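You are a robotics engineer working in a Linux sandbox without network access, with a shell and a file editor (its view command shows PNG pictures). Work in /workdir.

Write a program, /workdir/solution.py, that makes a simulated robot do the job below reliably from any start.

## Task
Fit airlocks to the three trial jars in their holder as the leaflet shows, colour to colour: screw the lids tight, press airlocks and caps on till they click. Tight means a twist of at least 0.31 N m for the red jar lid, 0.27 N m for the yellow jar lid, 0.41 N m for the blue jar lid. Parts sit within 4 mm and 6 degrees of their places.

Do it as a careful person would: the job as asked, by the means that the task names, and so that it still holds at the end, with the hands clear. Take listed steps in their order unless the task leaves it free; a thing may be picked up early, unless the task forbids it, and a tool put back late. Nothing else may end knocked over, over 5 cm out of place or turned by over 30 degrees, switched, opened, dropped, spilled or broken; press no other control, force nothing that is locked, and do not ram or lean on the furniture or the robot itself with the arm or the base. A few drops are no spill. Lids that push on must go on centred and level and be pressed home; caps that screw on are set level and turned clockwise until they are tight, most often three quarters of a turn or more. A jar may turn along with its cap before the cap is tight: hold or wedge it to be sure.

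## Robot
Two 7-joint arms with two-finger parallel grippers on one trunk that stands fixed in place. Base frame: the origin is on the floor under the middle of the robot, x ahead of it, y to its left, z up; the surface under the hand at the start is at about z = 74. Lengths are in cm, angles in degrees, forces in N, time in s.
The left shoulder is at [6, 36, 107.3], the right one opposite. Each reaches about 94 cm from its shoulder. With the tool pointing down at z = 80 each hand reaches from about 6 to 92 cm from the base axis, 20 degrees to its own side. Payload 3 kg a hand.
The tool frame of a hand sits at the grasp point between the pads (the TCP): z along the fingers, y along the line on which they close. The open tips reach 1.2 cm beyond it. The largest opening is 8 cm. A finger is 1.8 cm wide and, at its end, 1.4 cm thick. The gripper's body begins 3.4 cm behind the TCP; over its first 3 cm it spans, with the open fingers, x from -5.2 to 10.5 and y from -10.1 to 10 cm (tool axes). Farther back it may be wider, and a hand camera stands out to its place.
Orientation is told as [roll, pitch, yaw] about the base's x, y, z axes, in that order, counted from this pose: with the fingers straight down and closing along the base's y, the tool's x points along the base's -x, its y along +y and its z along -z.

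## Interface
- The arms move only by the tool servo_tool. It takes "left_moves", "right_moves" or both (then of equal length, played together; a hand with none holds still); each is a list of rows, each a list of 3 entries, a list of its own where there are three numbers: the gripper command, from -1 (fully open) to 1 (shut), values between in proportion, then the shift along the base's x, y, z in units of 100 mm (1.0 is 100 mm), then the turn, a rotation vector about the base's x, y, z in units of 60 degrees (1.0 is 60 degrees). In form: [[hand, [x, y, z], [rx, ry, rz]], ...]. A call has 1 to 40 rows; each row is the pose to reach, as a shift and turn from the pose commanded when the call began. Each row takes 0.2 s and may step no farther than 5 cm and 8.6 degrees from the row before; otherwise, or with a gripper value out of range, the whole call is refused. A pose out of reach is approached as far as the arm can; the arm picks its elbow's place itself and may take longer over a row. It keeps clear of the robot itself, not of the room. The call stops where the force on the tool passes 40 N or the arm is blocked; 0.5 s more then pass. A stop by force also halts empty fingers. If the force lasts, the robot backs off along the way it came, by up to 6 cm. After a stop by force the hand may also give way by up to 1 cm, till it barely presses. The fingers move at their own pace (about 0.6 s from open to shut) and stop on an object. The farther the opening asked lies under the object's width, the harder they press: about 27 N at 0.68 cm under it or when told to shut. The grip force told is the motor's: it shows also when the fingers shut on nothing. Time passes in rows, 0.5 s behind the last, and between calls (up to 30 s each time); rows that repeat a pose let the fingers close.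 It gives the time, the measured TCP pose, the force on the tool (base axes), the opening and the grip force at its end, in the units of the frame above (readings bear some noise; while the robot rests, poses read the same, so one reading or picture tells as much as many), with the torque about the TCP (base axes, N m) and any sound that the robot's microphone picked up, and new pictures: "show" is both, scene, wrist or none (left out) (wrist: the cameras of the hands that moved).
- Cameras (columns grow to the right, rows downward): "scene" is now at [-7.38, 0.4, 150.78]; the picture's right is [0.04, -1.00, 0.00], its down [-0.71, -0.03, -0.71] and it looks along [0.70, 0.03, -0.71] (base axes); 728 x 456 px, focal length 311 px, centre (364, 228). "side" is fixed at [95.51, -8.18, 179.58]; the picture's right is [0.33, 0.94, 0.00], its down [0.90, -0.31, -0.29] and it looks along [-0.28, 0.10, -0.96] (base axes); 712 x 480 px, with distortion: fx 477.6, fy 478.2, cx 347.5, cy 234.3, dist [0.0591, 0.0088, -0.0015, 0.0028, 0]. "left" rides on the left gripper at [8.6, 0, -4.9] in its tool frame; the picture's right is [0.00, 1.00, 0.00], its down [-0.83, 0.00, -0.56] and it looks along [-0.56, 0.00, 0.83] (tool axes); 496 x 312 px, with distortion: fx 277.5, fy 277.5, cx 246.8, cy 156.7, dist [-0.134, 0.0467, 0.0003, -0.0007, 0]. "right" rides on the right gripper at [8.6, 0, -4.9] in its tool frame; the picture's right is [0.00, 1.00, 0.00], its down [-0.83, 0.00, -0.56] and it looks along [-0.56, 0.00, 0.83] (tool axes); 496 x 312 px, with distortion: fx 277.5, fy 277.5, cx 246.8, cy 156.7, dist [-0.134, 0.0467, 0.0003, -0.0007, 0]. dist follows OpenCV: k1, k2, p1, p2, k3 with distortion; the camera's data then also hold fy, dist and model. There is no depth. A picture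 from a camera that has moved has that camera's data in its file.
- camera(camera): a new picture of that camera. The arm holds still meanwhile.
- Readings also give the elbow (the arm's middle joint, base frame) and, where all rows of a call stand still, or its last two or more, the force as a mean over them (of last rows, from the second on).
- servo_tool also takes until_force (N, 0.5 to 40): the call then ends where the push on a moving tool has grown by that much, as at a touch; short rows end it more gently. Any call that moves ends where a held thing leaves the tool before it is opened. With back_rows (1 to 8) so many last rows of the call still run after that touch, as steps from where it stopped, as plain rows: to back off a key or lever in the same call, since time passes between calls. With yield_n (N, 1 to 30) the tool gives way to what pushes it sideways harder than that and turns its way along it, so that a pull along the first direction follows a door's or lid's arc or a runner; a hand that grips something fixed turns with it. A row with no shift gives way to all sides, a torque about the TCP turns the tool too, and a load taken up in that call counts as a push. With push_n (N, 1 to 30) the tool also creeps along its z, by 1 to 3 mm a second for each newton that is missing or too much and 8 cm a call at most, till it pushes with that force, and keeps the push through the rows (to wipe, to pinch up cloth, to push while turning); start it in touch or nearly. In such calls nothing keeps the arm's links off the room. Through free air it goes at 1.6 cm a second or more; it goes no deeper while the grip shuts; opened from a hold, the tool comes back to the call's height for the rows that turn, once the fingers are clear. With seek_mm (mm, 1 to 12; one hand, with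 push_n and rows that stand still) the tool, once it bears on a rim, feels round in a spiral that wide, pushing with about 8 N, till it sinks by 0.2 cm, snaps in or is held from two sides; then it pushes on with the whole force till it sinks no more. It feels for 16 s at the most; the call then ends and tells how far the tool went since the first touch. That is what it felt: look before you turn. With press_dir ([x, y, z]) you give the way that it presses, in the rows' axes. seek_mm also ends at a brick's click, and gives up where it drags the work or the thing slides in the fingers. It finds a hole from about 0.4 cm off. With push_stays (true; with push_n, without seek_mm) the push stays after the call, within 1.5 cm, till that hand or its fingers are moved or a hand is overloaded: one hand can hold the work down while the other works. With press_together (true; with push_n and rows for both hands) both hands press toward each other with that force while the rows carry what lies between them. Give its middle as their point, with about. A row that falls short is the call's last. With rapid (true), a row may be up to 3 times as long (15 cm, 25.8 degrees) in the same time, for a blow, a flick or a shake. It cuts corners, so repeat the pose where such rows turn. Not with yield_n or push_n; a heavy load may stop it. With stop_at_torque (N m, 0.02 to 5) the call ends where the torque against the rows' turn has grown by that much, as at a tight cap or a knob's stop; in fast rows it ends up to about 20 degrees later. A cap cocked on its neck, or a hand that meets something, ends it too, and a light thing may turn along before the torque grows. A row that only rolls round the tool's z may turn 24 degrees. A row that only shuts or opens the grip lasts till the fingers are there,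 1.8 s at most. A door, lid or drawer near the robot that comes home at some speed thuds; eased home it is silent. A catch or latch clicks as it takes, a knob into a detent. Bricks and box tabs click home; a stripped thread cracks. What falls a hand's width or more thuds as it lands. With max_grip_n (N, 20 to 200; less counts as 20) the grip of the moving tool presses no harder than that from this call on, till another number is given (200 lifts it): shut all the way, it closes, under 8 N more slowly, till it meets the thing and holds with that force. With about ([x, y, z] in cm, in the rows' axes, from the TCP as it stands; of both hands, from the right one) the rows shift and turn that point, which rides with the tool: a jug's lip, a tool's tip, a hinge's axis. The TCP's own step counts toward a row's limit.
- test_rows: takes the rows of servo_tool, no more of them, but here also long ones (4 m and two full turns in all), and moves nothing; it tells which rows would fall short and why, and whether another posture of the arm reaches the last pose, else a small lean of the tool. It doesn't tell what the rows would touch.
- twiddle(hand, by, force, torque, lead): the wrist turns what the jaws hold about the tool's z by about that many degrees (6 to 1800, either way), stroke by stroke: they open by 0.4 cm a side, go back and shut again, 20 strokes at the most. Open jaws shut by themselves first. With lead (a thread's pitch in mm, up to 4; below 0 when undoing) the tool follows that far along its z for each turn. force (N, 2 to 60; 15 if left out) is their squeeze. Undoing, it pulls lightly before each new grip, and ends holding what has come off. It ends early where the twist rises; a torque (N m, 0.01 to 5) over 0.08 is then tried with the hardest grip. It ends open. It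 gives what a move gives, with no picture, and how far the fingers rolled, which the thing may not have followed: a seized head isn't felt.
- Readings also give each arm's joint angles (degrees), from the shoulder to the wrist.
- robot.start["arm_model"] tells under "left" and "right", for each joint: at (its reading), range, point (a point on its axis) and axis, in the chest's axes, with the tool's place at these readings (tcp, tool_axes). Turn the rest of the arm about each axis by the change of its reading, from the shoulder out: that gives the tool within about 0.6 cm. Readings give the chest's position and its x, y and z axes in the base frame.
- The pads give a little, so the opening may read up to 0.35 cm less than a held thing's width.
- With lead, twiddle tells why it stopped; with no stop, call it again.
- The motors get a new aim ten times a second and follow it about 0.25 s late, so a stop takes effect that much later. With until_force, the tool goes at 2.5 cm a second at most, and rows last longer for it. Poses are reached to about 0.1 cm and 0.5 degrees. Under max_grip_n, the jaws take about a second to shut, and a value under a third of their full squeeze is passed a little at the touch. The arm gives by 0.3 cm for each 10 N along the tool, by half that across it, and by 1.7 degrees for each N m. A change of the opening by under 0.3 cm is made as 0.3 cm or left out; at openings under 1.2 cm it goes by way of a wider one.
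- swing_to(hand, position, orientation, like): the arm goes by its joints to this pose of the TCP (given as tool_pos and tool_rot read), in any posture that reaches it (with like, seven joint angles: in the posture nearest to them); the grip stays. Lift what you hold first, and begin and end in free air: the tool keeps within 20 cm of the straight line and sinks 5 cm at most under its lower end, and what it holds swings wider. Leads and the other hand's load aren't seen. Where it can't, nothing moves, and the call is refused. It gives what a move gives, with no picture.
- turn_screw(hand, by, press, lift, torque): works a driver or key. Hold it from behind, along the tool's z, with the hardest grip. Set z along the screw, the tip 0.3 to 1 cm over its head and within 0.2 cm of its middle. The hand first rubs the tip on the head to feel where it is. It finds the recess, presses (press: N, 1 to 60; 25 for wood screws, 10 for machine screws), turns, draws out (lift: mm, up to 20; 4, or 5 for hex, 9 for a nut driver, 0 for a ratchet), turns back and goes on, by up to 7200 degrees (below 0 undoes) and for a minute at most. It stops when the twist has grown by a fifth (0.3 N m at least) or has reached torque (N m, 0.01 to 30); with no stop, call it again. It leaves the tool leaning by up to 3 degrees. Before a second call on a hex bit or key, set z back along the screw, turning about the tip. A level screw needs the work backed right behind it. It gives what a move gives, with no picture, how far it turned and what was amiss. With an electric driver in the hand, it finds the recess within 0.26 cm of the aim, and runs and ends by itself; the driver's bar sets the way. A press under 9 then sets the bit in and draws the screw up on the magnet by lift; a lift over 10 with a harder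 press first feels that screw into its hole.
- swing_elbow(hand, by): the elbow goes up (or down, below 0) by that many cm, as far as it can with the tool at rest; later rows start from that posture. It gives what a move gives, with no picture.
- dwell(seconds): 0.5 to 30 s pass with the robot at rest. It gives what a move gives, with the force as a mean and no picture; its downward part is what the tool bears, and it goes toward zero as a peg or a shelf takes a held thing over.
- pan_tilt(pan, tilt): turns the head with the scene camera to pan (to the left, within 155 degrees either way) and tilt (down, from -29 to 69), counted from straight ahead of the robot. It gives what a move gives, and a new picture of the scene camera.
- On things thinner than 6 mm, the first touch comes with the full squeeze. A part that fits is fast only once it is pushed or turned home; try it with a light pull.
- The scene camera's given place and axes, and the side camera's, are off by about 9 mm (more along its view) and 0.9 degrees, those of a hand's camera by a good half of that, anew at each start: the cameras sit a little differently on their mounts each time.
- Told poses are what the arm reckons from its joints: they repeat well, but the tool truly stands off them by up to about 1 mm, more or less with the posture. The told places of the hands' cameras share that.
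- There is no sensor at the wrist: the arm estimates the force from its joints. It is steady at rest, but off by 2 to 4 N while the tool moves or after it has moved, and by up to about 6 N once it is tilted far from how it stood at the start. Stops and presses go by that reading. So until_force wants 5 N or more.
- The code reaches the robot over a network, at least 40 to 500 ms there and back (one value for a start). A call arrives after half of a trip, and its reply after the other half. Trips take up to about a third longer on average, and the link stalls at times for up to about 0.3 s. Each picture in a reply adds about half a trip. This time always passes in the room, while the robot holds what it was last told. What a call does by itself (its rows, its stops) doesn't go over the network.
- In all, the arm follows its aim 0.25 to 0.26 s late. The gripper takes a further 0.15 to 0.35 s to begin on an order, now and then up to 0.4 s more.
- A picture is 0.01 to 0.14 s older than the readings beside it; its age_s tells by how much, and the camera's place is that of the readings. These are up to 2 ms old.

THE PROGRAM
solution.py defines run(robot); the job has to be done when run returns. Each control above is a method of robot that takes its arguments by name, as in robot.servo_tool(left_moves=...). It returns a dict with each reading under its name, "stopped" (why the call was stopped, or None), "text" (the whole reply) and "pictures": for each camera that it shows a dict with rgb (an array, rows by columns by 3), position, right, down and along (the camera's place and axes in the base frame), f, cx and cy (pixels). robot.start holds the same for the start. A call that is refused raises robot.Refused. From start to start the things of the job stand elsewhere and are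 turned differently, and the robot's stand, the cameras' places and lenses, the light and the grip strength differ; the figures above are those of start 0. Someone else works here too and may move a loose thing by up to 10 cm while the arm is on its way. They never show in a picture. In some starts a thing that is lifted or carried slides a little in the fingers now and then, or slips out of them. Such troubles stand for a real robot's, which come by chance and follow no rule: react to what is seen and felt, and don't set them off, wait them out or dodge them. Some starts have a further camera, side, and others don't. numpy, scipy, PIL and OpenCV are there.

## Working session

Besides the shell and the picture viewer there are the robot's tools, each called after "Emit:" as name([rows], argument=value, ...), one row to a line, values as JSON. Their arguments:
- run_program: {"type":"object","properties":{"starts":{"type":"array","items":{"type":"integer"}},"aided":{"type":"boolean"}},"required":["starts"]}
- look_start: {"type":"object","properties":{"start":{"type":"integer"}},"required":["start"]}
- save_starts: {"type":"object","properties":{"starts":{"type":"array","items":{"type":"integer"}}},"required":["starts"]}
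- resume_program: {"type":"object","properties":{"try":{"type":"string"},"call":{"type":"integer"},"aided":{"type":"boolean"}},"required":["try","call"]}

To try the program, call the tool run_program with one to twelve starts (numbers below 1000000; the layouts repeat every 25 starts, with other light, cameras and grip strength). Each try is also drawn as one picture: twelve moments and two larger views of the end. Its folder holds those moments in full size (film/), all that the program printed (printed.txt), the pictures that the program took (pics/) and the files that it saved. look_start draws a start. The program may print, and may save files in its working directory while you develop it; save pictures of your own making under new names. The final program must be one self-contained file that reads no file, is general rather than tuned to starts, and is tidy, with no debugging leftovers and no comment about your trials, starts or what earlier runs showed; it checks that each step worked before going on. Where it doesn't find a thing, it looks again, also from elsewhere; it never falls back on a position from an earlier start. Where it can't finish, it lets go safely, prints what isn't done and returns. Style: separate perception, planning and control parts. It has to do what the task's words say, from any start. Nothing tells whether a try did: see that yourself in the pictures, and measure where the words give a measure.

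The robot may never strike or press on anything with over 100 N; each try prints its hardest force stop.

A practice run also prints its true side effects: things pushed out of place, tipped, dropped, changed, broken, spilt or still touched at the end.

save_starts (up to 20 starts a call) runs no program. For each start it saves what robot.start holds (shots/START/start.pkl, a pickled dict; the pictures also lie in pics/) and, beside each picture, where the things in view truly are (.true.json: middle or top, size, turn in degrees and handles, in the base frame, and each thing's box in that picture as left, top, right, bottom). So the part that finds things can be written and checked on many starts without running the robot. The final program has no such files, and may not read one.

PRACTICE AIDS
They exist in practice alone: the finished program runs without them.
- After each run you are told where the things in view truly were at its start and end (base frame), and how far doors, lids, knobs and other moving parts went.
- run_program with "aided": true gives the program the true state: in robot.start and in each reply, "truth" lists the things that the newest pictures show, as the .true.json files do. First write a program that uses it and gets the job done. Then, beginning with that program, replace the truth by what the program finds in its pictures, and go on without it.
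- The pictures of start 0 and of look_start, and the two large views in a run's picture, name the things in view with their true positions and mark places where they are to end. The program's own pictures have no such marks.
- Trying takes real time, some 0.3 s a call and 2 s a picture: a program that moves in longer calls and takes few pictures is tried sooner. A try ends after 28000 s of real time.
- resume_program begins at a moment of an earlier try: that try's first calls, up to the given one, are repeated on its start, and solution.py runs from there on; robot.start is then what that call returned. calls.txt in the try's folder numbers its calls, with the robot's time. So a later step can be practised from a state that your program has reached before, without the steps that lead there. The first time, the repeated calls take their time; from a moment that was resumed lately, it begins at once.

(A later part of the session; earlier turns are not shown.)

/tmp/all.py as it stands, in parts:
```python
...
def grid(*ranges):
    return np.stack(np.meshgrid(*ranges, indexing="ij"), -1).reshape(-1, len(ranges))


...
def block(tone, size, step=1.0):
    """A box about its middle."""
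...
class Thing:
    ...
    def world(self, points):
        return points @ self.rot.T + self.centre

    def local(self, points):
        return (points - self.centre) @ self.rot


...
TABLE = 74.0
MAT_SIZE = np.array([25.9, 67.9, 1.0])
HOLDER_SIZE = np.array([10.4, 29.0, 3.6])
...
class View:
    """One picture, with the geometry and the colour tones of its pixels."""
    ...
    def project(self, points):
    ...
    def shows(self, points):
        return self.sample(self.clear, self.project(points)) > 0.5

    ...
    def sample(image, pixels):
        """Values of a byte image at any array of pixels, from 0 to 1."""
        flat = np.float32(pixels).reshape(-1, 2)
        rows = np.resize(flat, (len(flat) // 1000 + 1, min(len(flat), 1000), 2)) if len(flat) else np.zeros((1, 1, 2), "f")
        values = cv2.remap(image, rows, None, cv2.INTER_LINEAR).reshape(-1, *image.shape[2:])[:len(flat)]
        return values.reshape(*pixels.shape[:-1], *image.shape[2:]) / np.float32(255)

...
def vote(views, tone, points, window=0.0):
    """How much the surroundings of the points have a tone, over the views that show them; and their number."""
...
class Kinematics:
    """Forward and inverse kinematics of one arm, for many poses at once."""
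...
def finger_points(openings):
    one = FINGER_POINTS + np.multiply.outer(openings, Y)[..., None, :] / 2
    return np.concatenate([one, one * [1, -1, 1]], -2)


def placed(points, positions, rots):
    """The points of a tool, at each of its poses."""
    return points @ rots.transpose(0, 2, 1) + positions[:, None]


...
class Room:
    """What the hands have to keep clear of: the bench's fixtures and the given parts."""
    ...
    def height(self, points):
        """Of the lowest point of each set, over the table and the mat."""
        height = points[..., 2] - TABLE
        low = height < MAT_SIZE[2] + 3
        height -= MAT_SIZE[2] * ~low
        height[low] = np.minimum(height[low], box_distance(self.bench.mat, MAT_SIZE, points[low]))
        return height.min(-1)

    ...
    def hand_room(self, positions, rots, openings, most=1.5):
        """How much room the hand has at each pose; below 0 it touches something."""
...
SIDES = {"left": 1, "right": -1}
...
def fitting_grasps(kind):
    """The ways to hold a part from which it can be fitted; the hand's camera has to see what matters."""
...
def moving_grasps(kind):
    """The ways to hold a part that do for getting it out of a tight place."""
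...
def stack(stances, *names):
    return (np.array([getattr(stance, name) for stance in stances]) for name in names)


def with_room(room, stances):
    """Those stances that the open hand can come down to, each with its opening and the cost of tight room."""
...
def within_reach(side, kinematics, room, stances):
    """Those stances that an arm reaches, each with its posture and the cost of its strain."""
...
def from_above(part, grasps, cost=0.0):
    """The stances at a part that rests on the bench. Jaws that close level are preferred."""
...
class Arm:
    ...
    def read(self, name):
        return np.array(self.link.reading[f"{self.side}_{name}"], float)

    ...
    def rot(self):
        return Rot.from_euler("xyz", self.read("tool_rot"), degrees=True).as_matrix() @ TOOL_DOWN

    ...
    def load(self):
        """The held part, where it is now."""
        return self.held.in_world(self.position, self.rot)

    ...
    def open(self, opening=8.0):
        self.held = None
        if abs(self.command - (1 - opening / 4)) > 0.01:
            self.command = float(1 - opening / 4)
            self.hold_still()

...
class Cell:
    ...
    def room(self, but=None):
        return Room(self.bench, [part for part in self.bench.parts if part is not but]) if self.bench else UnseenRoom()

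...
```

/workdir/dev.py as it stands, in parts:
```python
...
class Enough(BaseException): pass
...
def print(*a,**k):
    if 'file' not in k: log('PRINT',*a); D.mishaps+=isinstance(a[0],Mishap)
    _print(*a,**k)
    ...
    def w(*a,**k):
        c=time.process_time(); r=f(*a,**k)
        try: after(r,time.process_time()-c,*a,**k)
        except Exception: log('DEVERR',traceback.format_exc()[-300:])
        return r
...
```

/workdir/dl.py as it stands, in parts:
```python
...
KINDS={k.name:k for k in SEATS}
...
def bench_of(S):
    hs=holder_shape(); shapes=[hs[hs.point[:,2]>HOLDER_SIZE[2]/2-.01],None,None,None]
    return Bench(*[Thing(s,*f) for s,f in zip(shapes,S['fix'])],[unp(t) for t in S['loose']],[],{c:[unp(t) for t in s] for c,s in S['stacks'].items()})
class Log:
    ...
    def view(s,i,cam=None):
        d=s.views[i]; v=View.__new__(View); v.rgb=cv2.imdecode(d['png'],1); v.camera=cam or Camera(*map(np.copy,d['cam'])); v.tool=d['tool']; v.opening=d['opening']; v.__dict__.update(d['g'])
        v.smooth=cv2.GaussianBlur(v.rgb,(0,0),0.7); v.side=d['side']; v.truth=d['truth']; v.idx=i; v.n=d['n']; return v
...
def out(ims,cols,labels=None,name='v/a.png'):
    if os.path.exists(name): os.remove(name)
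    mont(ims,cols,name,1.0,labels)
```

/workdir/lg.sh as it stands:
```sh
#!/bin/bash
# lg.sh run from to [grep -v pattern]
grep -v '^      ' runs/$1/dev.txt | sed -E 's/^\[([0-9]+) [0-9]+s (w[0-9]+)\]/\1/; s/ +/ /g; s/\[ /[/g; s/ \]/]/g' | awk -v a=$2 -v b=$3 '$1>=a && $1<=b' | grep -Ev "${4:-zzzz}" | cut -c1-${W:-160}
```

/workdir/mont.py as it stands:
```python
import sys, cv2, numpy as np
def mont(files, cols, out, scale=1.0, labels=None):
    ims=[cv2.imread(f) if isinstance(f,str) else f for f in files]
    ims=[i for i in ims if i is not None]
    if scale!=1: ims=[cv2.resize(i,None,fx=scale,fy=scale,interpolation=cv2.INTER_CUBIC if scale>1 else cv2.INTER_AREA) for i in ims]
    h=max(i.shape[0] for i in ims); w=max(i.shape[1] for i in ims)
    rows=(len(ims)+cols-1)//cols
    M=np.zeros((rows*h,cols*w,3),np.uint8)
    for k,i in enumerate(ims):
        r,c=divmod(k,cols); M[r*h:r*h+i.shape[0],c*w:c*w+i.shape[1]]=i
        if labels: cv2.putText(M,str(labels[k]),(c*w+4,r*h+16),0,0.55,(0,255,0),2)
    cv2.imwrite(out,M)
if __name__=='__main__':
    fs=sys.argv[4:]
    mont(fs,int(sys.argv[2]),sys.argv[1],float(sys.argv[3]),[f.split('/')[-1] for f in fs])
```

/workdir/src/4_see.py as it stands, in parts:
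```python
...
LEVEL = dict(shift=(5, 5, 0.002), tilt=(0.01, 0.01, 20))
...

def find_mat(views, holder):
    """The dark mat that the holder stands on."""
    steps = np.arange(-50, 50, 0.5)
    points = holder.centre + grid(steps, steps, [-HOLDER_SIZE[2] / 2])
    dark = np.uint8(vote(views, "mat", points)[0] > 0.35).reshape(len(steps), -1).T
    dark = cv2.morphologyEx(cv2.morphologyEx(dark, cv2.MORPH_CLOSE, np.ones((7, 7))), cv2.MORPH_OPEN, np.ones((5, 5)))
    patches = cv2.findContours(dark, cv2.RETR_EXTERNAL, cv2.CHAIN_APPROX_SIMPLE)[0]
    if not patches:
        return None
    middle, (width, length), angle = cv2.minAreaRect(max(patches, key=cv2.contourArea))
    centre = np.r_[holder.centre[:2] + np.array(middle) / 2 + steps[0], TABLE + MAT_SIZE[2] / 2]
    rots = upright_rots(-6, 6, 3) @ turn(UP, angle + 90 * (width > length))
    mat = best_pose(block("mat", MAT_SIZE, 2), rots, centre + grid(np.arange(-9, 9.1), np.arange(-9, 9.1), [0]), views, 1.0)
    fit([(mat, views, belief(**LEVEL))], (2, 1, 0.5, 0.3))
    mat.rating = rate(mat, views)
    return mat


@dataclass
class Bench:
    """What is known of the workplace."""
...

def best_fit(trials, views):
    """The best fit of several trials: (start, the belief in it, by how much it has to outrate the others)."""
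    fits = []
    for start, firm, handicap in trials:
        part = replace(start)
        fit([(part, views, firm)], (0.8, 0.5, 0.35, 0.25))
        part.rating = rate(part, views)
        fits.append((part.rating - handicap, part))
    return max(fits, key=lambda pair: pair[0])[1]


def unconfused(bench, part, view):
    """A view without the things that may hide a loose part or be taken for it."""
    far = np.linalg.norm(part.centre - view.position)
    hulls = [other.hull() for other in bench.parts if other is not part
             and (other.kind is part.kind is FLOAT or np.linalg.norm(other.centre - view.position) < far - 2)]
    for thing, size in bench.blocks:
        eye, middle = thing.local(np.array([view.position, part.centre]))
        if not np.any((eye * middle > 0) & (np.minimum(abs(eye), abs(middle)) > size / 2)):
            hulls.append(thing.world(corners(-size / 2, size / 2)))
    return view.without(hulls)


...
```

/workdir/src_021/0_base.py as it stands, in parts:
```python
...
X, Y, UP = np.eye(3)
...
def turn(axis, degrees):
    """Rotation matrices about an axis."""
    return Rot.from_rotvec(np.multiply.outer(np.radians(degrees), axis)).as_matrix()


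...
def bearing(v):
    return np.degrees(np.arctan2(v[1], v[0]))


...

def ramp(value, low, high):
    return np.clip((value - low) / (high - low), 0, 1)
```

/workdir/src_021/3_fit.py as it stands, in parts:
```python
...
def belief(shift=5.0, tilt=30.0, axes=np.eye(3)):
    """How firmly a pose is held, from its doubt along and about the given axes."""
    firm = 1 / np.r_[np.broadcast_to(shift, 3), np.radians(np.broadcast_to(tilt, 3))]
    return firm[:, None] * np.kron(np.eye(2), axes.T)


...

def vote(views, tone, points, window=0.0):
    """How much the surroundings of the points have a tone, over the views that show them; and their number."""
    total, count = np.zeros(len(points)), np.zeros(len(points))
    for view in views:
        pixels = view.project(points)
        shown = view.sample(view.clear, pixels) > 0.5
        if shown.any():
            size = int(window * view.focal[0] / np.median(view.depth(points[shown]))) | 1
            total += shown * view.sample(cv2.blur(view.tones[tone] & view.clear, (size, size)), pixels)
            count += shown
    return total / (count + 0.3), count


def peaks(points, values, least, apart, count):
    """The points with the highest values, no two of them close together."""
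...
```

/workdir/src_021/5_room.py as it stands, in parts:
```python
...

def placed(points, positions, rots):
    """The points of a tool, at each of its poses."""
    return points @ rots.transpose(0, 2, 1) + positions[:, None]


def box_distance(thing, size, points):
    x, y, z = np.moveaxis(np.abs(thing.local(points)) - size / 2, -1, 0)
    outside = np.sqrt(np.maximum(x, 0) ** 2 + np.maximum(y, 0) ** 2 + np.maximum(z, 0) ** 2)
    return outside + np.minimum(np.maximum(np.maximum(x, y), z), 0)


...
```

View /workdir/v/a.png

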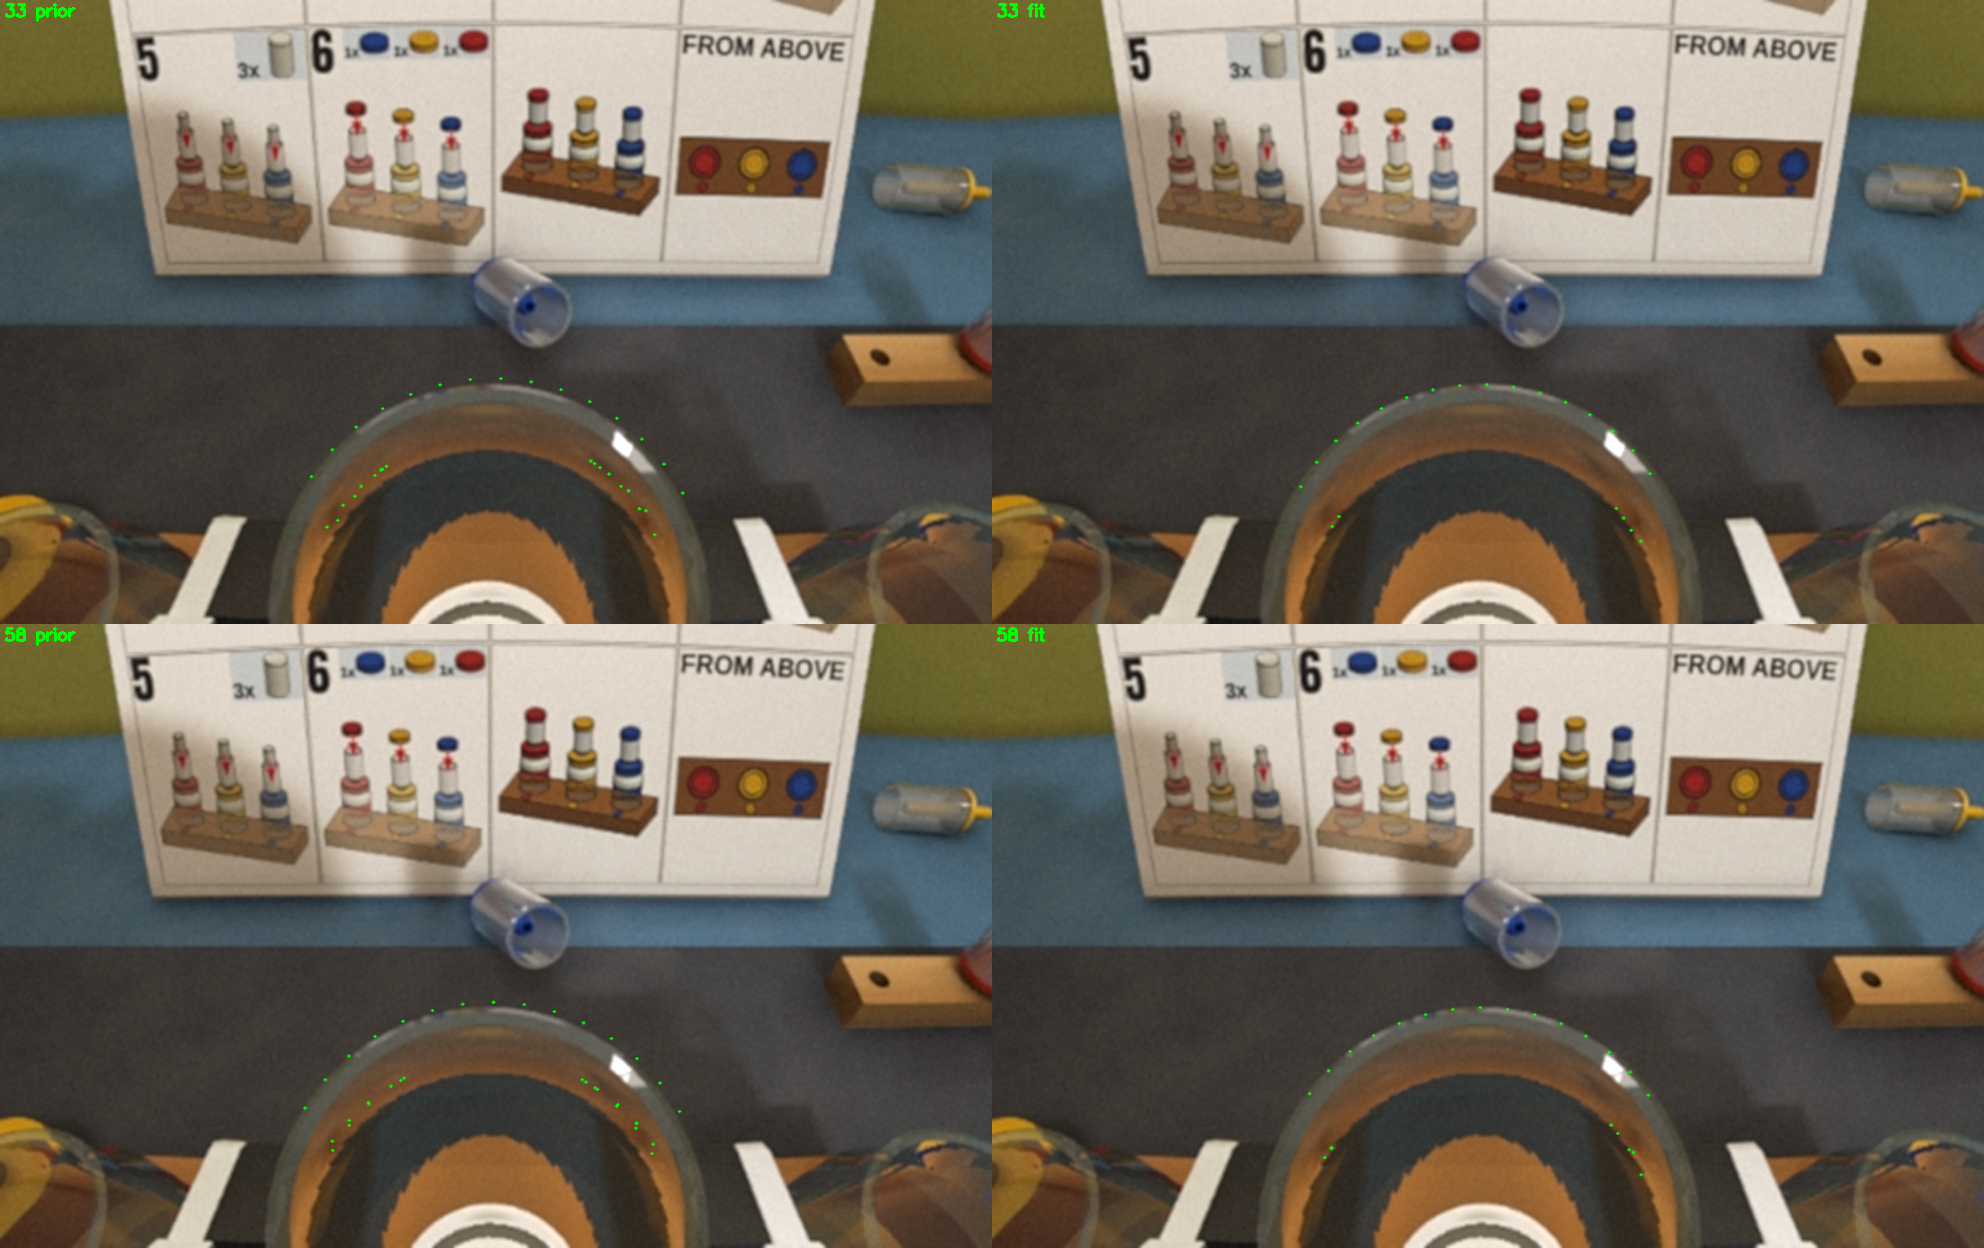

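```bash
cd /workdir && for f in runs/02[12]_*/dev.txt; do grep " held v" $f | sed -E 's/ +/ /g; s/\[ /[/g' | python3 -c "
import sys,re
for l in sys.stdin:
    m=re.search(r'held v(\d+) (\w+ \w+) r([\d.]+) at .*? t([\d.]+) ERR\[(.*?)\] t(\d+).*moved \[(.*?)\] ([\d.]+) w([\d.]+)',l)
    if not m: continue
    e=[float(x) for x in m[5].split()]; mv=[float(x) for x in m[7].split()]; t=float(m[4]); T=int(m[6]); t=min(t,180-t); T=min(T,180-T)
    if abs(t-T)>3.5 or max(map(abs,e))>.35 or float(m[8])>3 or max(map(abs,mv))>.4: print('$f'[5:17],m[1],m[2],'r',m[3],'t',t,T,'err',e,'moved',mv,m[8],'w',m[9])
"; done | grep -v "022_start150.*yellow jar"; cat runs/02[12]_*/dev.txt | grep -c " held v"
```

```text
021_start114 46 blue airlock r 0.78 t 88.1 83 err [0.5, -0.24, 0.0] moved [-0.7, -0.02, 0.17] 0.5 w 3.24
021_start115 24 yellow jar r 0.86 t 0.5 0 err [0.03, -0.05, 0.32] moved [0.56, 0.01, 0.35] 0.3 w 5.44
021_start117 32 blue lid r 0.88 t 0.3 0 err [0.0, 0.01, -0.11] moved [0.77, -0.05, 1.06] 0.2 w 5.15
021_start120 48 red airlock r 0.48 t 0.3 13 err [-0.03, -0.43, 0.4] moved [0.06, -0.01, 0.05] 0.3 w 3.01
021_start125 212 yellow airlock r 0.57 t 90.0 90 err [-0.9, -0.74, 2.96] moved [0.0, 0.0, 0.0] 0.0 w 5.16
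021_start133 60 red airlock r 0.58 t 90.0 90 err [0.07, -0.32, 2.91] moved [0.0, 0.0, 0.0] 0.0 w 5.06
021_start133 66 red airlock r 0.74 t 86.0 90 err [0.0, 0.08, 0.08] moved [0.04, -0.03, 0.0] 0.4 w 5.94
022_start116 50 blue airlock r 0.66 t 0.6 4 err [-0.02, 0.01, 0.02] moved [0.08, -0.0, 0.88] 0.6 w 3.13
022_start118 45 yellow airlock r 0.69 t 0.3 4 err [0.19, -0.1, 0.11] moved [0.0, 0.02, 0.01] 0.4 w 3.13
022_start122 19 red jar r 0.63 t 0.3 2 err [-0.21, 0.04, 0.24] moved [0.26, 0.06, 2.72] 0.4 w 4.57
022_start150 139 blue airlock r 0.35 t 89.9 77 err [0.51, -0.06, -0.18] moved [-0.06, 0.01, -0.07] 0.1 w 6.17
354
```

```bash
cd /workdir && export W=200; ./lg.sh 022_start116 255 345 " way |fitted|review|hollow" | head -60; grep -B1 -A1 "yellow cap" runs/022_start116/dev.txt | cut -c1-150 | head -20; grep -A18 "find_parts" runs/022_start116/dev.txt | head -22 | cut -c1-130
```

```text
255 tw -0.28 0.31 [-0.6, 0.7, 3.1] -113.0 -138.0
256 tw -0.52 0.48 [-2.7, 1.3, 3.2] -118.0 -139.0
257 tw -0.72 0.59 [-1.8, 0.7, 3.0] -123.0 -139.0
262 base v48 blue/2 r0.92 [59.63 -13.38] moved [-0.02 0.05] ERR[-0.07 0.02]
262 PLAN 0.2s blue airlock -> blue right cost 1.10 open 4.9 w3.3 off [0. 0. 1.] slant 90 lean 0
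268 rest v49 blue airlock r0.68 at [71.73 -9.18 76.65] t90.0 ERR[-0.07 -0.08 -0.05] t90 moved [-0.26 0.28 0.] 1
270 feel 10 short 0.05 [70.81 -9.64 76.61] F [-0.3 -0.4 1.8] None
271 shut 3.13/3.30 F27.4
277 held v50 blue airlock r0.66 at [59.38 -12.49 93.82] t0.6 ERR[-0.02 0.01 0.02] t4 moved [0.08 -0. 0.88] 0.6 w3.13
277 base v50 blue/2 r0.62 [59.63 -13.36] moved [-0. 0.03] ERR[-0.07 0.04]
279 held v51 blue airlock r0.66 at [59.65 -13.32 92.91] t0.3 ERR[-0.05 -0.02 0.01] t3 moved [0.02 -0. 0.02] 0.2 w3.13
279 base v51 blue/2 r0.51 [59.58 -13.32] moved [-0.05 0.04] ERR[-0.12 0.08]
281 feel 7 short 2.16 [59.81 -14.13 92.59] F [2.2 1.5 0.4] blue airlock r0.66 at [59.59 -13.31 91.45] t0.4 ERR[-0.01 -0.01 0.05] t3
284 feel 7 short 2.14 [60.06 -14.13 92.57] F [0.6 -0.8 -0.1] blue airlock r0.66 at [59.84 -13.3 91.44] t0.2 ERR[-0.06 0. 0.04] t3
287 feel 7 short 2.16 [59.61 -14.08 92.59] F [-0.1 -1.5 0.8] blue airlock r0.66 at [59.39 -13.25 91.46] t0.2 ERR[-0.01 -0.05 0.06] t3
290 feel 7 short 2.13 [59.91 -13.98 92.56] F [1.1 -0.3 0.8] blue airlock r0.66 at [59.69 -13.14 91.43] t0.3 ERR[-0.01 -0.04 0.03] t3
293 feel 7 short 0.58 [59.8 -14.36 91.] F [2. -1.8 0.5] blue airlock r0.66 at [59.58 -13.53 89.87] t0.3 ERR[-0.02 -0.03 0.07] t3
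294 heard snap
294 feel 22 short 1.42 [59.78 -14.31 90.82] F [3. -1.9 3.] blue airlock r0.66 at [59.57 -13.48 89.68] t0.4 ERR[-0.03 0.02 -0.02] t1
297 base v52 blue/3 r0.54 [59.62 -13.31] moved [0.03 0.01] ERR[-0.08 0.09]
297 PLAN 0.5s red airlock -> red right cost 0.12 open 4.9 w3.3 off [0. 0. 2.4] slant 20 lean 20
303 rest v53 red airlock r0.57 at [72.94 -29.1 79.3] t0.0 ERR[-0.06 -0.1 0.] t0 moved [-0.08 -0.08 -0.] 0
305 feel 10 short 0.06 [72.92 -29.08 81.75] F [-0.1 -0.2 0.5] None
306 shut 3.16/3.30 F27.0
311 held v54 red airlock r0.57 at [60.01 5.3 94.02] t0.1 ERR[0.11 -0. 0.02] t0 moved [0.01 -0. 0.01] 0.1 w3.16
311 base v54 red/2 r0.91 [59.8 5.38] moved [-0.18 -0.01] ERR[-0.1 -0.02]
313 feel 7 short 0.44 [59.83 5.46 92.18] F [-0.2 -0.9 2.] red airlock r0.57 at [59.86 5.46 89.72] t0.1 ERR[0.06 -0.04 -0.08] t0
314 heard snap
314 feel 22 short 1.49 [59.82 5.44 92.07] F [-1.6 -0.5 1.5] red airlock r0.57 at [59.85 5.44 89.61] t0.1 ERR[0.05 -0.06 0.01] t0
317 base v55 red/3 r0.53 [59.75 5.4] moved [-0.05 0.02] ERR[-0.05 0.]
317 PLAN 0.7s yellow airlock -> yellow right cost 0.00 open 4.9 w3.3 off [0. 0. 2.4] slant 30 lean 30
322 rest v56 yellow airlock r0.54 at [72.98 -34.94 79.31] t0.0 ERR[-0.02 0.06 0.01] t0 moved [0.03 0.13 0.] 0
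324 feel 10 short 0.06 [72.96 -35. 81.69] F [0.5 -0.5 0.9] None
325 shut 3.27/3.30 F27.2
330 held v57 yellow airlock r0.61 at [59.95 -4.22 93.82] t0.2 ERR[-0.05 -0.02 0.02] t0 moved [0.03 0.01 0.02] 0.1 w3.27
330 base v57 yellow/2 r0.90 [59.93 -4.2] moved [0.04 -0.09] ERR[0.03 -0.1]
332 feel 7 short 0.47 [59.94 -4.16 92.17] F [0.5 -0.6 0.6] yellow airlock r0.61 at [59.92 -4.14 89.77] t0.2 ERR[-0.08 -0.04 -0.03] t0
333 heard snap
333 feel 22 short 1.48 [60.02 -4.13 92.05] F [0.2 -0.8 1.1] yellow airlock r0.61 at [59.99 -4.1 89.65] t0.1 ERR[-0.01 -0. 0.05] t0
336 base v58 yellow/3 r0.47 [59.95 -4.17] moved [0.02 0.03] ERR[-0.05 -0.07]
336 PLAN 5.8s white float -> blue right cost 1.36 open 3.7 w2.1 off [0. 0. 1.7] slant 10 lean 10
341 rest v59 white float r0.74 at [71.15 -19.57 76.65] t0.0 ERR[-0.05 0.03 0.05] t0 moved [0. 0.07 -0.] 0
343 feel 10 short 0.05 [71.15 -19.62 78.34] F [-1.4 0. 0.6] None
344 shut 2.02/2.10 F27.4
      red cap r0.88 at [76.19  0.04 75.6 ] t0.0 ERR[-0.01 -0.06 -0.  ] t0 
      yellow cap r0.86 at [ 55.68 -43.19  74.6 ] t0.0 ERR[-0.12 -0.09  0.  ] t0 
      blue lid r0.89 at [54.68 24.27 75.94] t0.0 ERR[-0.02 -0.03  0.04] t0 
--
[473 854s w1678]  fitted v75+17 yellow lid r0.59 at [59.94 -4.17 86.59] t0.1 ERR[-0.06 -0.07 -0.01] t0 moved [ 0.    0.03 -0.01]
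[473 854s w1678]  review yellow cap r0.29 at [59.85 -3.95 92.9 ] t13.7 ERR[ 4.05 39.15 18.3 ] t0
[473 854s w1678]  fitted v75+17 blue lid r0.58 at [ 59.65 -13.37  86.59] t0.1 ERR[-0.05 -0.07 -0.01] t0 moved [ 0.02  0.02 -0.01]
[473 854s w1678] find_parts 0s v75..92 1/1 
      yellow cap r0.83 at [ 55.67 -43.19  74.6 ] t0.0 ERR[-0.13 -0.09  0.  ] t0
[473 854s w1678] PLAN 0.0s none
--
[512 919s w1783]  fitted v93+17 yellow lid r0.60 at [59.95 -4.18 86.59] t0.1 ERR[-0.05 -0.08 -0.01] t0 moved [ 0.01  0.02 -0.01]
[512 919s w1783]  review yellow cap r0.26 at [59.95 -4.43 92.9 ] t14.8 ERR[ 4.15 38.67 18.3 ] t0
[512 919s w1783]  fitted v93+17 blue lid r0.60 at [ 59.66 -13.37  86.59] t0.1 ERR[-0.04 -0.07 -0.01] t0 moved [ 0.02  0.02 -0.01]
[512 919s w1783] find_parts 0s v93..110 1/1 
      yellow cap r0.87 at [ 55.76 -43.2   74.6 ] t0.0 ERR[-0.04 -0.1  -0.  ] t0
[512 919s w1783] PLAN 0.0s none
--
[550 986s w1879]  fitted v111+17 yellow lid r0.63 at [59.94 -4.17 86.6 ] t0.2 ERR[-0.06 -0.07 -0.  ] t0 moved [ 0.04  0.04 -0.  ]
[550 986s w1879]  review yellow cap r0.25 at [60.13 -4.49 93.2 ] t0.0 ERR[ 4.33 38.61 18.6 ] t0
[40 67s w166] find_parts 23s v0..17 15/15 
      blue cap r0.91 at [ 58.94 -32.36  75.61] t0.0 ERR[-0.06 -0.06  0.01] t0 
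      red cap r0.88 at [76.19  0.04 75.6 ] t0.0 ERR[-0.01 -0.06 -0.  ] t0 
      yellow cap r0.86 at [ 55.68 -43.19  74.6 ] t0.0 ERR[-0.12 -0.09  0.  ] t0 
      blue lid r0.89 at [54.68 24.27 75.94] t0.0 ERR[-0.02 -0.03  0.04] t0 
      yellow lid r0.85 at [63.49 15.97 75.94] t0.0 ERR[-0.01 -0.03  0.04] t0 
      red lid r0.77 at [64.2  26.28 75.89] t0.3 ERR[-0.   -0.02 -0.01] t0 
      red jar r0.71 at [72.55  6.98 80.4 ] t0.0 ERR[ 0.05 -0.02  0.  ] t0 
      yellow jar r0.68 at [80.13 39.48 76.8 ] t90.0 ERR[ 0.03  0.08 -0.  ] t90 
      blue jar r0.66 at [72.55 15.98 80.41] t0.0 ERR[ 0.05 -0.02  0.01] t0 
      blue airlock r0.55 at [71.99 -9.46 76.65] t90.0 ERR[-0.01 -0.06  0.05] t90 
      red airlock r0.51 at [ 73.01 -29.02  79.3 ] t0.0 ERR[ 0.01 -0.02  0.  ] t0 
      yellow airlock r0.49 at [ 72.96 -35.07  79.31] t0.0 ERR[-0.04 -0.07  0.01] t0 
      white float r0.92 at [ 71.15 -19.64  76.65] t0.0 ERR[-0.05 -0.04  0.05] t0 
      white float r0.90 at [ 67.95 -26.85  76.66] t0.0 ERR[-0.05 -0.05  0.06] t0 
      white float r0.82 at [ 65.45 -35.74  76.65] t0.0 ERR[-0.05 -0.04  0.05] t0
[40 67s w173] PLAN 4.9s red cap -> None left cost 2.81 open 5.5 w3.9 off [0.4 0.  1.2] slant 40 lean 40
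[42 100s w200]  way 0.1s free 3.0 n2
[46 109s w209]  rest v18 red cap r0.89 at [76.22  0.05 75.59] t0.0 ERR[ 0.02 -0.05 -0.01] t0 moved [ 0.03  0.01 -0.  ] 0
--
[107 221s w466] find_parts 1s v27..30 1/1 
      blue jar r0.68 at [71.56 25.73 80.4 ] t0.0 ERR[0.06 0.03 0.  ] t0
```

```bash
cd /workdir && export OMP_NUM_THREADS=1 && cat t24.py; cat > t27.py <<'E'
from dl import *
import time
run,colour,kind=sys.argv[1],sys.argv[2],KINDS[sys.argv[3]]
L=Log(run); S=L.states[int(sys.argv[4]) if len(sys.argv)>4 else -1]; B=bench_of(S)
start=pickle.load(open(f'shots/{int(run.split("start")[1])%25}/start.pkl','rb')); M={s:Kinematics(start,s) for s in SIDES}
print([(str(p),p.centre,p.axis) for p in B.loose],'mat',B.mat.centre,'leaflet',B.leaflet.centre)
part=[p for p in B.loose if p.kind is kind and p.colour==colour][0]; room=Room(B,[p for p in B.parts if p is not part])
for name,G in(('fit',fitting_grasps(kind)),('move',moving_grasps(kind))):
    st=from_above(part,G); ro=with_room(room,st) if st else []; re={s:within_reach(s,M[s],room,ro) if ro else [] for s in M}
    print(name,len(st),len(ro),{s:len(r) for s,r in re.items()})
    if st and not ro:
        P,R=stack(st[:6],'position','rot'); print(P,room.hand_room(P,R,np.full(len(P),5.)),room.height(placed(finger_points(np.full(len(P),5.)),P,R)))
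E
python3 t27.py 022_start116 yellow cap
```

```text
from mock import *
import collections
i=int(sys.argv[1]); col=sys.argv[2]; B=scene(i,1); R=Robot(i); p=[q for q in B.loose if q.kind is AIRLOCK and q.colour==col][0]; B.loose=[p]; room=Room(B,[]); K=R.K['right']
S=from_above(p,moving_grasps(AIRLOCK)); print(len(S),p.centre,p.axis)
P,Rt,Bk=stack(S,'position','rot','back'); q,st=K.solve(P,Rt); ok=np.isfinite(st); print('reach',ok.sum())
S2=[s for s,o in zip(S,ok) if o]; P,Rt,Bk=stack(S2,'position','rot','back'); W=np.minimum(np.array([s.grasp.width+s.grasp.spread for s in S2])+.7,8)
fr=room.hand_room(P,Rt,W); fr2=np.min([room.hand_room(P+Bk*a+l*UP,Rt,W) for a,l in((.5,0),(1,0),(1,4),(1,9))],0); lk=room.link_room(K,q[ok]); mg=K.margin(q[ok])
for k in np.argsort(-np.minimum(fr,fr2))[:12]:
    s=S2[k]; z=s.rot[:,2]; print(f'w{s.grasp.width} sp{s.grasp.spread:.1f} head {bearing(z):.0f} lean {angle_between(z,-UP):.0f} cam {s.rot[2,0]:.1f} room {fr[k]:.2f} {fr2[k]:.2f} link {lk[k]:.1f} margin {mg[k]:.0f}',np.degrees(q[ok][k]).round())
[('yellow cap', array([ 55.69, -43.17,  74.6 ]), array([-0.,  0.,  1.]))] mat [ 63.94 -10.19  74.5 ] leaflet [88.4  -3.48 87.05]
fit 24 0 {'left': 0, 'right': 0}
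[[ 55.69 -43.17  75.4 ]
 [ 55.69 -43.17  75.4 ]
 [ 55.69 -43.17  75.4 ]
 [ 55.69 -43.17  75.4 ]
 [ 55.69 -43.17  75.4 ]
 [ 55.69 -43.17  75.4 ]] [-inf -inf -inf -inf -inf -inf] [-0.35 -0.35 -0.35 -0.35 -0.35 -0.35]
move 432 0 {'left': 0, 'right': 0}
[[ 55.69 -43.17  75.4 ]
 [ 55.69 -43.17  75.4 ]
 [ 55.69 -43.17  75.4 ]
 [ 55.69 -43.17  75.4 ]
 [ 55.69 -43.17  75.4 ]
 [ 55.69 -43.17  75.4 ]] [-inf -inf -inf -inf -inf -inf] [-0.35 -0.35 -0.35 -0.35 -0.35 -0.35]
```

```bash
cd /workdir && export OMP_NUM_THREADS=1 && grep "fixtures" runs/02[12]_*/dev.txt | sed -E 's/array//g; s/ +/ /g; s/\[[0-9]+ .*fixtures//' | cut -c1-170; cat > t25.py <<'E'
from dl import *
L=Log('022_start116'); B=bench_of(L.states[0]); V=[L.view(i) for i in range(18)]
steps = np.arange(-50, 50, 0.25); h=B.holder
P=h.centre+grid(steps,steps,[-1.8]); n=len(steps)
img=np.zeros((n*n,3)); c=np.zeros(n*n)
for v in V:
    px=v.project(P); s=v.shows(P); img+=v.sample(v.smooth,px)*s[:,None]; c+=s
img=(img/np.maximum(c,1)[:,None]*255).reshape(n,n,3)[::-1,::-1,::-1].astype(np.uint8)
d=(vote(V,'mat',P)[0]*255).reshape(n,n)[::-1,::-1].astype(np.uint8)
out([cv2.resize(img,None,fx=2,fy=2),cv2.resize(cv2.cvtColor(d,8),None,fx=2,fy=2)],2)
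E
python3 t25.py
```

```text
runs/021_start101/dev.txt: [(0.73, ([ 4.96, -0.03, -2.3 ])), (0.81, ([ 13.95, -24.96, -0.6 ])), (0.67, ([29.9 , 0.03, 10.26]))]
runs/021_start106/dev.txt: [(0.66, ([ 4.97, 0. , -2.3 ])), (0.74, ([ 13.97, -24.95, -0.6 ])), (0.74, ([29.96, 0.82, 10.25]))]
runs/021_start114/dev.txt: [(0.7, ([ 4.95, -0.01, -2.3 ])), (0.61, ([ 13.96, -25.01, -0.61])), (0.73, ([28.13, 0.93, 10.25]))]
runs/021_start115/dev.txt: [(0.68, ([ 4.96, -0.01, -2.3 ])), (0.72, ([ 13.95, -24.96, -0.6 ])), (0.75, ([30.01, 0. , 10.25]))]
runs/021_start117/dev.txt: [(0.72, ([ 4.96, -0.01, -2.3 ])), (0.71, ([ 13.95, -24.94, -0.6 ])), (0.65, ([29.96, 0.02, 10.25]))]
runs/021_start119/dev.txt: [(0.7, ([ 4.96, -0.03, -2.3 ])), (0.76, ([ 13.97, -25. , -0.6 ])), (0.64, ([29.97, -0.05, 10.25]))]
runs/021_start120/dev.txt: [(0.73, ([ 4.96, -0.02, -2.3 ])), (0.74, ([ 13.95, -24.96, -0.6 ])), (0.71, ([29.97, -0.03, 10.25]))]
runs/021_start125/dev.txt: [(0.68, ([ 4.97, 0.01, -2.3 ])), (0.7, ([ 13.95, -24.93, -0.6 ])), (0.72, ([29.87, -0.02, 10.25]))]
runs/021_start128/dev.txt: [(0.7, ([ 5. , -0.01, -2.3 ])), (0.78, ([ 13.96, -24.97, -0.61])), (0.63, ([30.03, -0.09, 10.25]))]
runs/021_start133/dev.txt: [(0.67, ([ 4.97, -0.06, -2.3 ])), (0.7, ([ 13.94, -25.06, -0.59])), (0.75, ([29.38, -0.12, 10.26]))]
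runs/022_start109/dev.txt: [(0.71, ([ 4.99, -0.03, -2.3 ])), (0.72, ([ 13.96, -24.96, -0.6 ])), (0.65, ([29.94, -0.05, 10.25]))]
runs/022_start113/dev.txt: [(0.73, ([ 4.97, 0.01, -2.3 ])), (0.67, ([ 13.97, -24.96, -0.6 ])), (0.64, ([29.32, 1.95, 10.25]))]
runs/022_start116/dev.txt: [(0.55, ([ 4.97, -6.14, -2.3 ])), (0.55, ([ 13.97, -24.96, -0.6 ])), (0.75, ([29.42, 0.57, 10.25]))]
runs/022_start118/dev.txt: [(0.71, ([ 4.96, 0.04, -2.3 ])), (0.49, ([ 13.96, -24.94, -0.6 ])), (0.69, ([29.91, 0.02, 10.25]))]
runs/022_start121/dev.txt: [(0.7, ([ 4.97, -0.01, -2.3 ])), (0.6, ([ 13.96, -24.94, -0.6 ])), (0.72, ([30.22, -2.4 , 10.25]))]
runs/022_start122/dev.txt: [(0.72, ([ 4.96, -0.01, -2.3 ])), (0.65, ([ 13.97, -24.95, -0.6 ])), (0.66, ([29.26, -3.53, 10.25]))]
runs/022_start123/dev.txt: [(0.64, ([ 4.98, 0.05, -2.3 ])), (0.64, ([ 13.98, -24.97, -0.6 ])), (0.69, ([30.51, -1.92, 10.25]))]
runs/022_start124/dev.txt: [(0.71, ([ 4.96, 0.03, -2.3 ])), (0.69, ([ 13.97, -24.9 , -0.6 ])), (0.66, ([29.53, 0.49, 10.25]))]
runs/022_start140/dev.txt: [(0.66, ([ 4.98, -0.01, -2.3 ])), (0.68, ([ 13.93, -24.93, -0.6 ])), (0.73, ([29.93, 0. , 10.25]))]
runs/022_start150/dev.txt: [(0.65, ([ 4.96, -0.06, -2.3 ])), (0.66, ([ 13.94, -25. , -0.6 ])), (0.73, ([29.94, 0.02, 10.25]))]
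```

View /workdir/v/a.png

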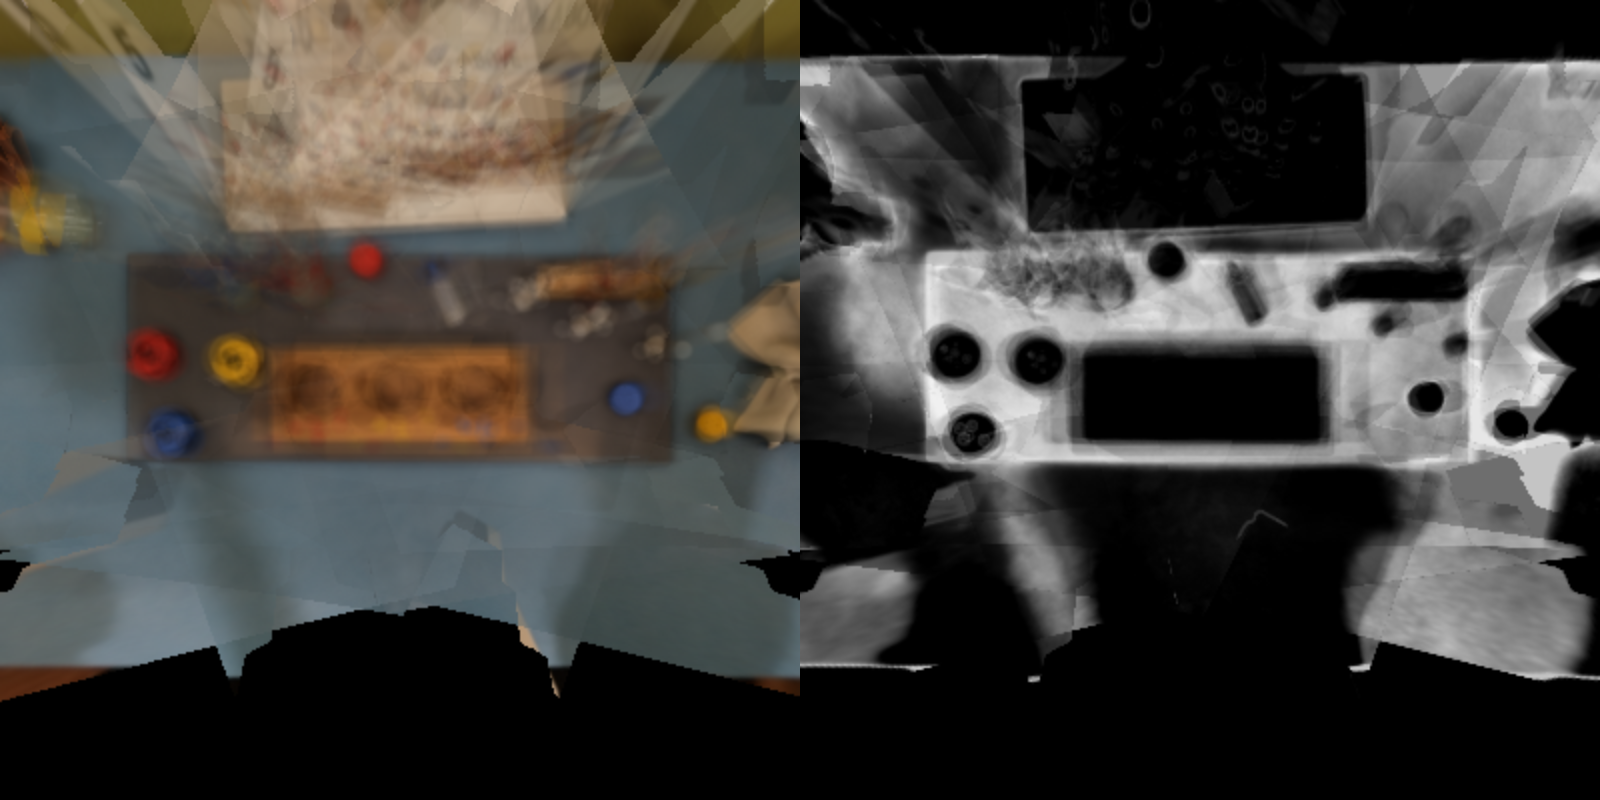

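```bash
cd /workdir && export OMP_NUM_THREADS=1 && cat > /tmp/e.py <<'E'
s=open('/workdir/src/4_see.py').read()
i,j=s.index('def find_mat'),s.index('@dataclass\nclass Bench')
s=s[:i]+'''def find_mat(views, holder):
    """The dark mat that the holder stands on."""
    steps, play, shape = np.arange(-60, 60, 0.5), (MAT_SIZE - HOLDER_SIZE) / 2, block("mat", MAT_SIZE)
    dark = vote(views, "mat", holder.world(grid(steps, steps, [-HOLDER_SIZE[2] / 2])))[0]
    dark = np.uint8(255 * dark).reshape(len(steps), -1).T
    rim = shape[shape.point[:, 2] > 0.4 * MAT_SIZE[2]]
    poses = grid(np.arange(-play[0], play[0]), np.arange(-play[1], play[1]), np.arange(-16, 17, 2))
    inside, outside = (placed(rim.point + side * rim.outward, poses * [1, 1, 0], turn(UP, poses[:, 2]))[..., :2]
                       for side in (-1, 1))
    scores = (View.sample(dark, 2 * (inside - steps[0])) - View.sample(dark, 2 * (outside - steps[0]))).mean(1)
    mats = [Thing(shape, np.r_[holder.world(pose)[:2], TABLE + MAT_SIZE[2] / 2], holder.rot @ turn(UP, pose[2]))
            for pose in peaks(poses, scores, -1, 2.5, 5)]
    return best_fit([(mat, belief(**LEVEL), 0) for mat in mats], views)


'''+s[j:]
# best_fit moves up to the fitting section
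i,j=s.index('def best_fit'),s.index('def unconfused'); bf=s[i:j]; s=s[:i]+s[j:]
open('/workdir/src/4_see.py','w').write(s)
s=open('/workdir/src/3_fit.py').read(); i=s.index('def vote'); open('/workdir/src/3_fit.py','w').write(s[:i]+bf+s[i:])
s=open('/workdir/src/5_room.py').read(); i,j=s.index('def placed'),s.index('def box_distance'); pl=s[i:j]; open('/workdir/src/5_room.py','w').write(s[:i]+s[j:])
s=open('/workdir/src/0_base.py').read(); i=s.index('def ramp'); open('/workdir/src/0_base.py','w').write(s[:i]+pl.replace('The points of a tool, at each of its poses','The points of a rigid thing, at each of its poses')+s[i:])
E
python3 /tmp/e.py; cat > t28.py <<'E'
from dl import *
import time
for d in sorted(glob.glob('runs/0[12][9012]_*')):
    try: L=Log(d[5:]); B=bench_of(L.states[0])
    except Exception as e: continue
    if 'cam' not in L.views[0] or len(L.views)<18: continue
    V=[L.view(i) for i in range(18)]; [v.tones for v in V]; t0=time.time(); m=find_mat(V,B.holder)
    print(d[5:],round(m.rating,2),B.holder.local(m.centre),round(bearing(m.rot[:,0]),1),f'{time.time()-t0:.1f}s',flush=True)
E
python3 t28.py
```

```text
019_start102 0.32 [ 4.98  0.2  -2.3 ] -0.7 2.6s
019_start103 0.29 [ 5.27 -0.12 -2.3 ] 0.3 3.0s
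019_start104 0.39 [ 4.9   0.03 -2.3 ] 0.4 2.5s
019_start105 0.26 [ 4.92  0.26 -2.3 ] 0.3 1.0s
019_start107 0.4 [ 4.72  0.25 -2.3 ] 0.2 1.3s
019_start108 0.26 [ 4.63  0.3  -2.3 ] 0.8 1.9s
019_start110 0.42 [ 5.04  0.07 -2.3 ] 0.1 1.5s
019_start112 0.34 [ 5.02 -0.3  -2.3 ] -0.1 1.7s
020_start11 0.28 [ 5.17  0.11 -2.3 ] 0.2 1.4s
021_start101 0.38 [ 5.17  0.06 -2.3 ] -0.2 2.1s
021_start106 0.26 [ 5.21 -0.04 -2.3 ] 0.7 1.2s
021_start114 0.37 [ 5.32 -0.08 -2.3 ] 0.1 1.6s
021_start115 0.42 [ 4.79 -0.37 -2.3 ] -0.3 1.8s
021_start117 0.46 [ 5.07 -0.02 -2.3 ] -0.1 1.6s
021_start119 0.41 [ 4.79 -0.13 -2.3 ] 0.3 1.8s
021_start120 0.38 [ 5.23  0.07 -2.3 ] -0.2 1.5s
021_start125 0.38 [ 5.04  0.03 -2.3 ] 0.0 1.5s
021_start128 0.37 [ 5.51 -0.13 -2.3 ] -0.4 1.6s
021_start133 0.35 [ 4.35 -0.26 -2.3 ] -0.2 1.5s
022_start109 0.38 [ 5.18 -0.19 -2.3 ] -0.2 1.9s
022_start113 0.31 [ 5.11 -0.28 -2.3 ] -0.6 1.1s
022_start116 0.33 [ 5.25 12.12 -2.3 ] -0.3 1.4s
022_start118 0.34 [ 5.17  0.47 -2.3 ] 0.4 2.1s
022_start121 0.42 [ 4.83 -0.16 -2.3 ] 0.1 1.1s
022_start122 0.4 [ 5.15  0.1  -2.3 ] -0.1 1.4s
022_start123 0.26 [ 5.   -0.51 -2.3 ] -0.6 1.7s
022_start124 0.37 [ 4.86 -0.35 -2.3 ] 0.1 1.0s
022_start140 0.36 [ 4.9  -0.06 -2.3 ] -0.4 1.5s
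022_start150 0.37 [ 5.01  0.34 -2.3 ] 0.0 1.8s
```

```bash
cd /workdir && export W=200; ./lg.sh 022_start124 40 75 " way |fitted|review|hollow" | head; ./lg.sh 022_start124 280 300 " way |fitted|review|hollow"; grep -A2 find_parts runs/022_start124/dev.txt | grep "red airlock" | cut -c1-120; sed -n '284,292p' runs/022_start124/calls.txt
```

```text
41 calibrate 18 views r0.91 [59.02 -8.96 76.8] [59.0, -9.0, 76.8]
41 fixtures [(0.71, array([4.96, 0.03, -2.3])), (0.69, array([13.97, -24.9 , -0.6])), (0.66, array([29.53, 0.49, 10.25]))]
41 find_parts 14s v0..17 15/15 
43 rest v18 white float r0.67 at [78.78 -31.16 75.05] t90.0 ERR[-0.22 0.04 0.05] t90 moved [-0.13 -0.1 -0.] 0
43 PLAN 4.8s red cap -> None right cost 0.71 open 5.5 w3.9 off [0. 0. 0.8] slant 0 lean 0
48 rest v19 red cap r0.90 at [70.76 -13.53 75.6] t0.0 ERR[-0.04 0.07 0.] t0 moved [-0.03 0.01 -0.] 0
50 feel 10 short 0.02 [70.74 -13.52 76.4] F [0.6 1.3 0.9] None
51 shut 3.78/3.90 F35.7
53 held v20 red cap r0.88 at [70.76 -13.44 78.59] t0.4 ERR[-0.04 0.06 -0.01] t1 moved [-0.03 -0. -0.04] 0.4 w3.78
55 heard thud
284 rest v52 red airlock r0.72 at [80.7 -39.73 75.65] t90.0 ERR[-0. 0.07 0.05] t90 moved [0.02 -0.08 -0.] 0
286 feel 10 short 0.08 [80.65 -42.11 76.32] F [1.8 1.3 -0.1] None
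287 shut 3.13/3.30 F36.1
289 stopped servo_tool stopped in row 5 (right hand): the held thing left the tool; the commanded pose is now the measured one
289 PRINT the red airlock slipped out of the right hand
299 find_parts 0s v53..56 1/1 
299 PLAN 3.7s blue airlock -> None right cost 1.22 open 4.9 w3.3 off [0.3 0. 3.3] slant 90 lean 0
      red airlock r0.67 at [ 98.32 -40.42  75.73] t95.1 ERR[-0.08  0.18  0.03] t90
284 501.2 s servo_tool
285 502.2 s servo_tool
286 504.0 s servo_tool
287 505.2 s servo_tool
288 506.1 s servo_tool
289 507.9 s servo_tool
290 509.1 s servo_tool
291 510.6 s servo_tool
292 513.3 s swing_to
```

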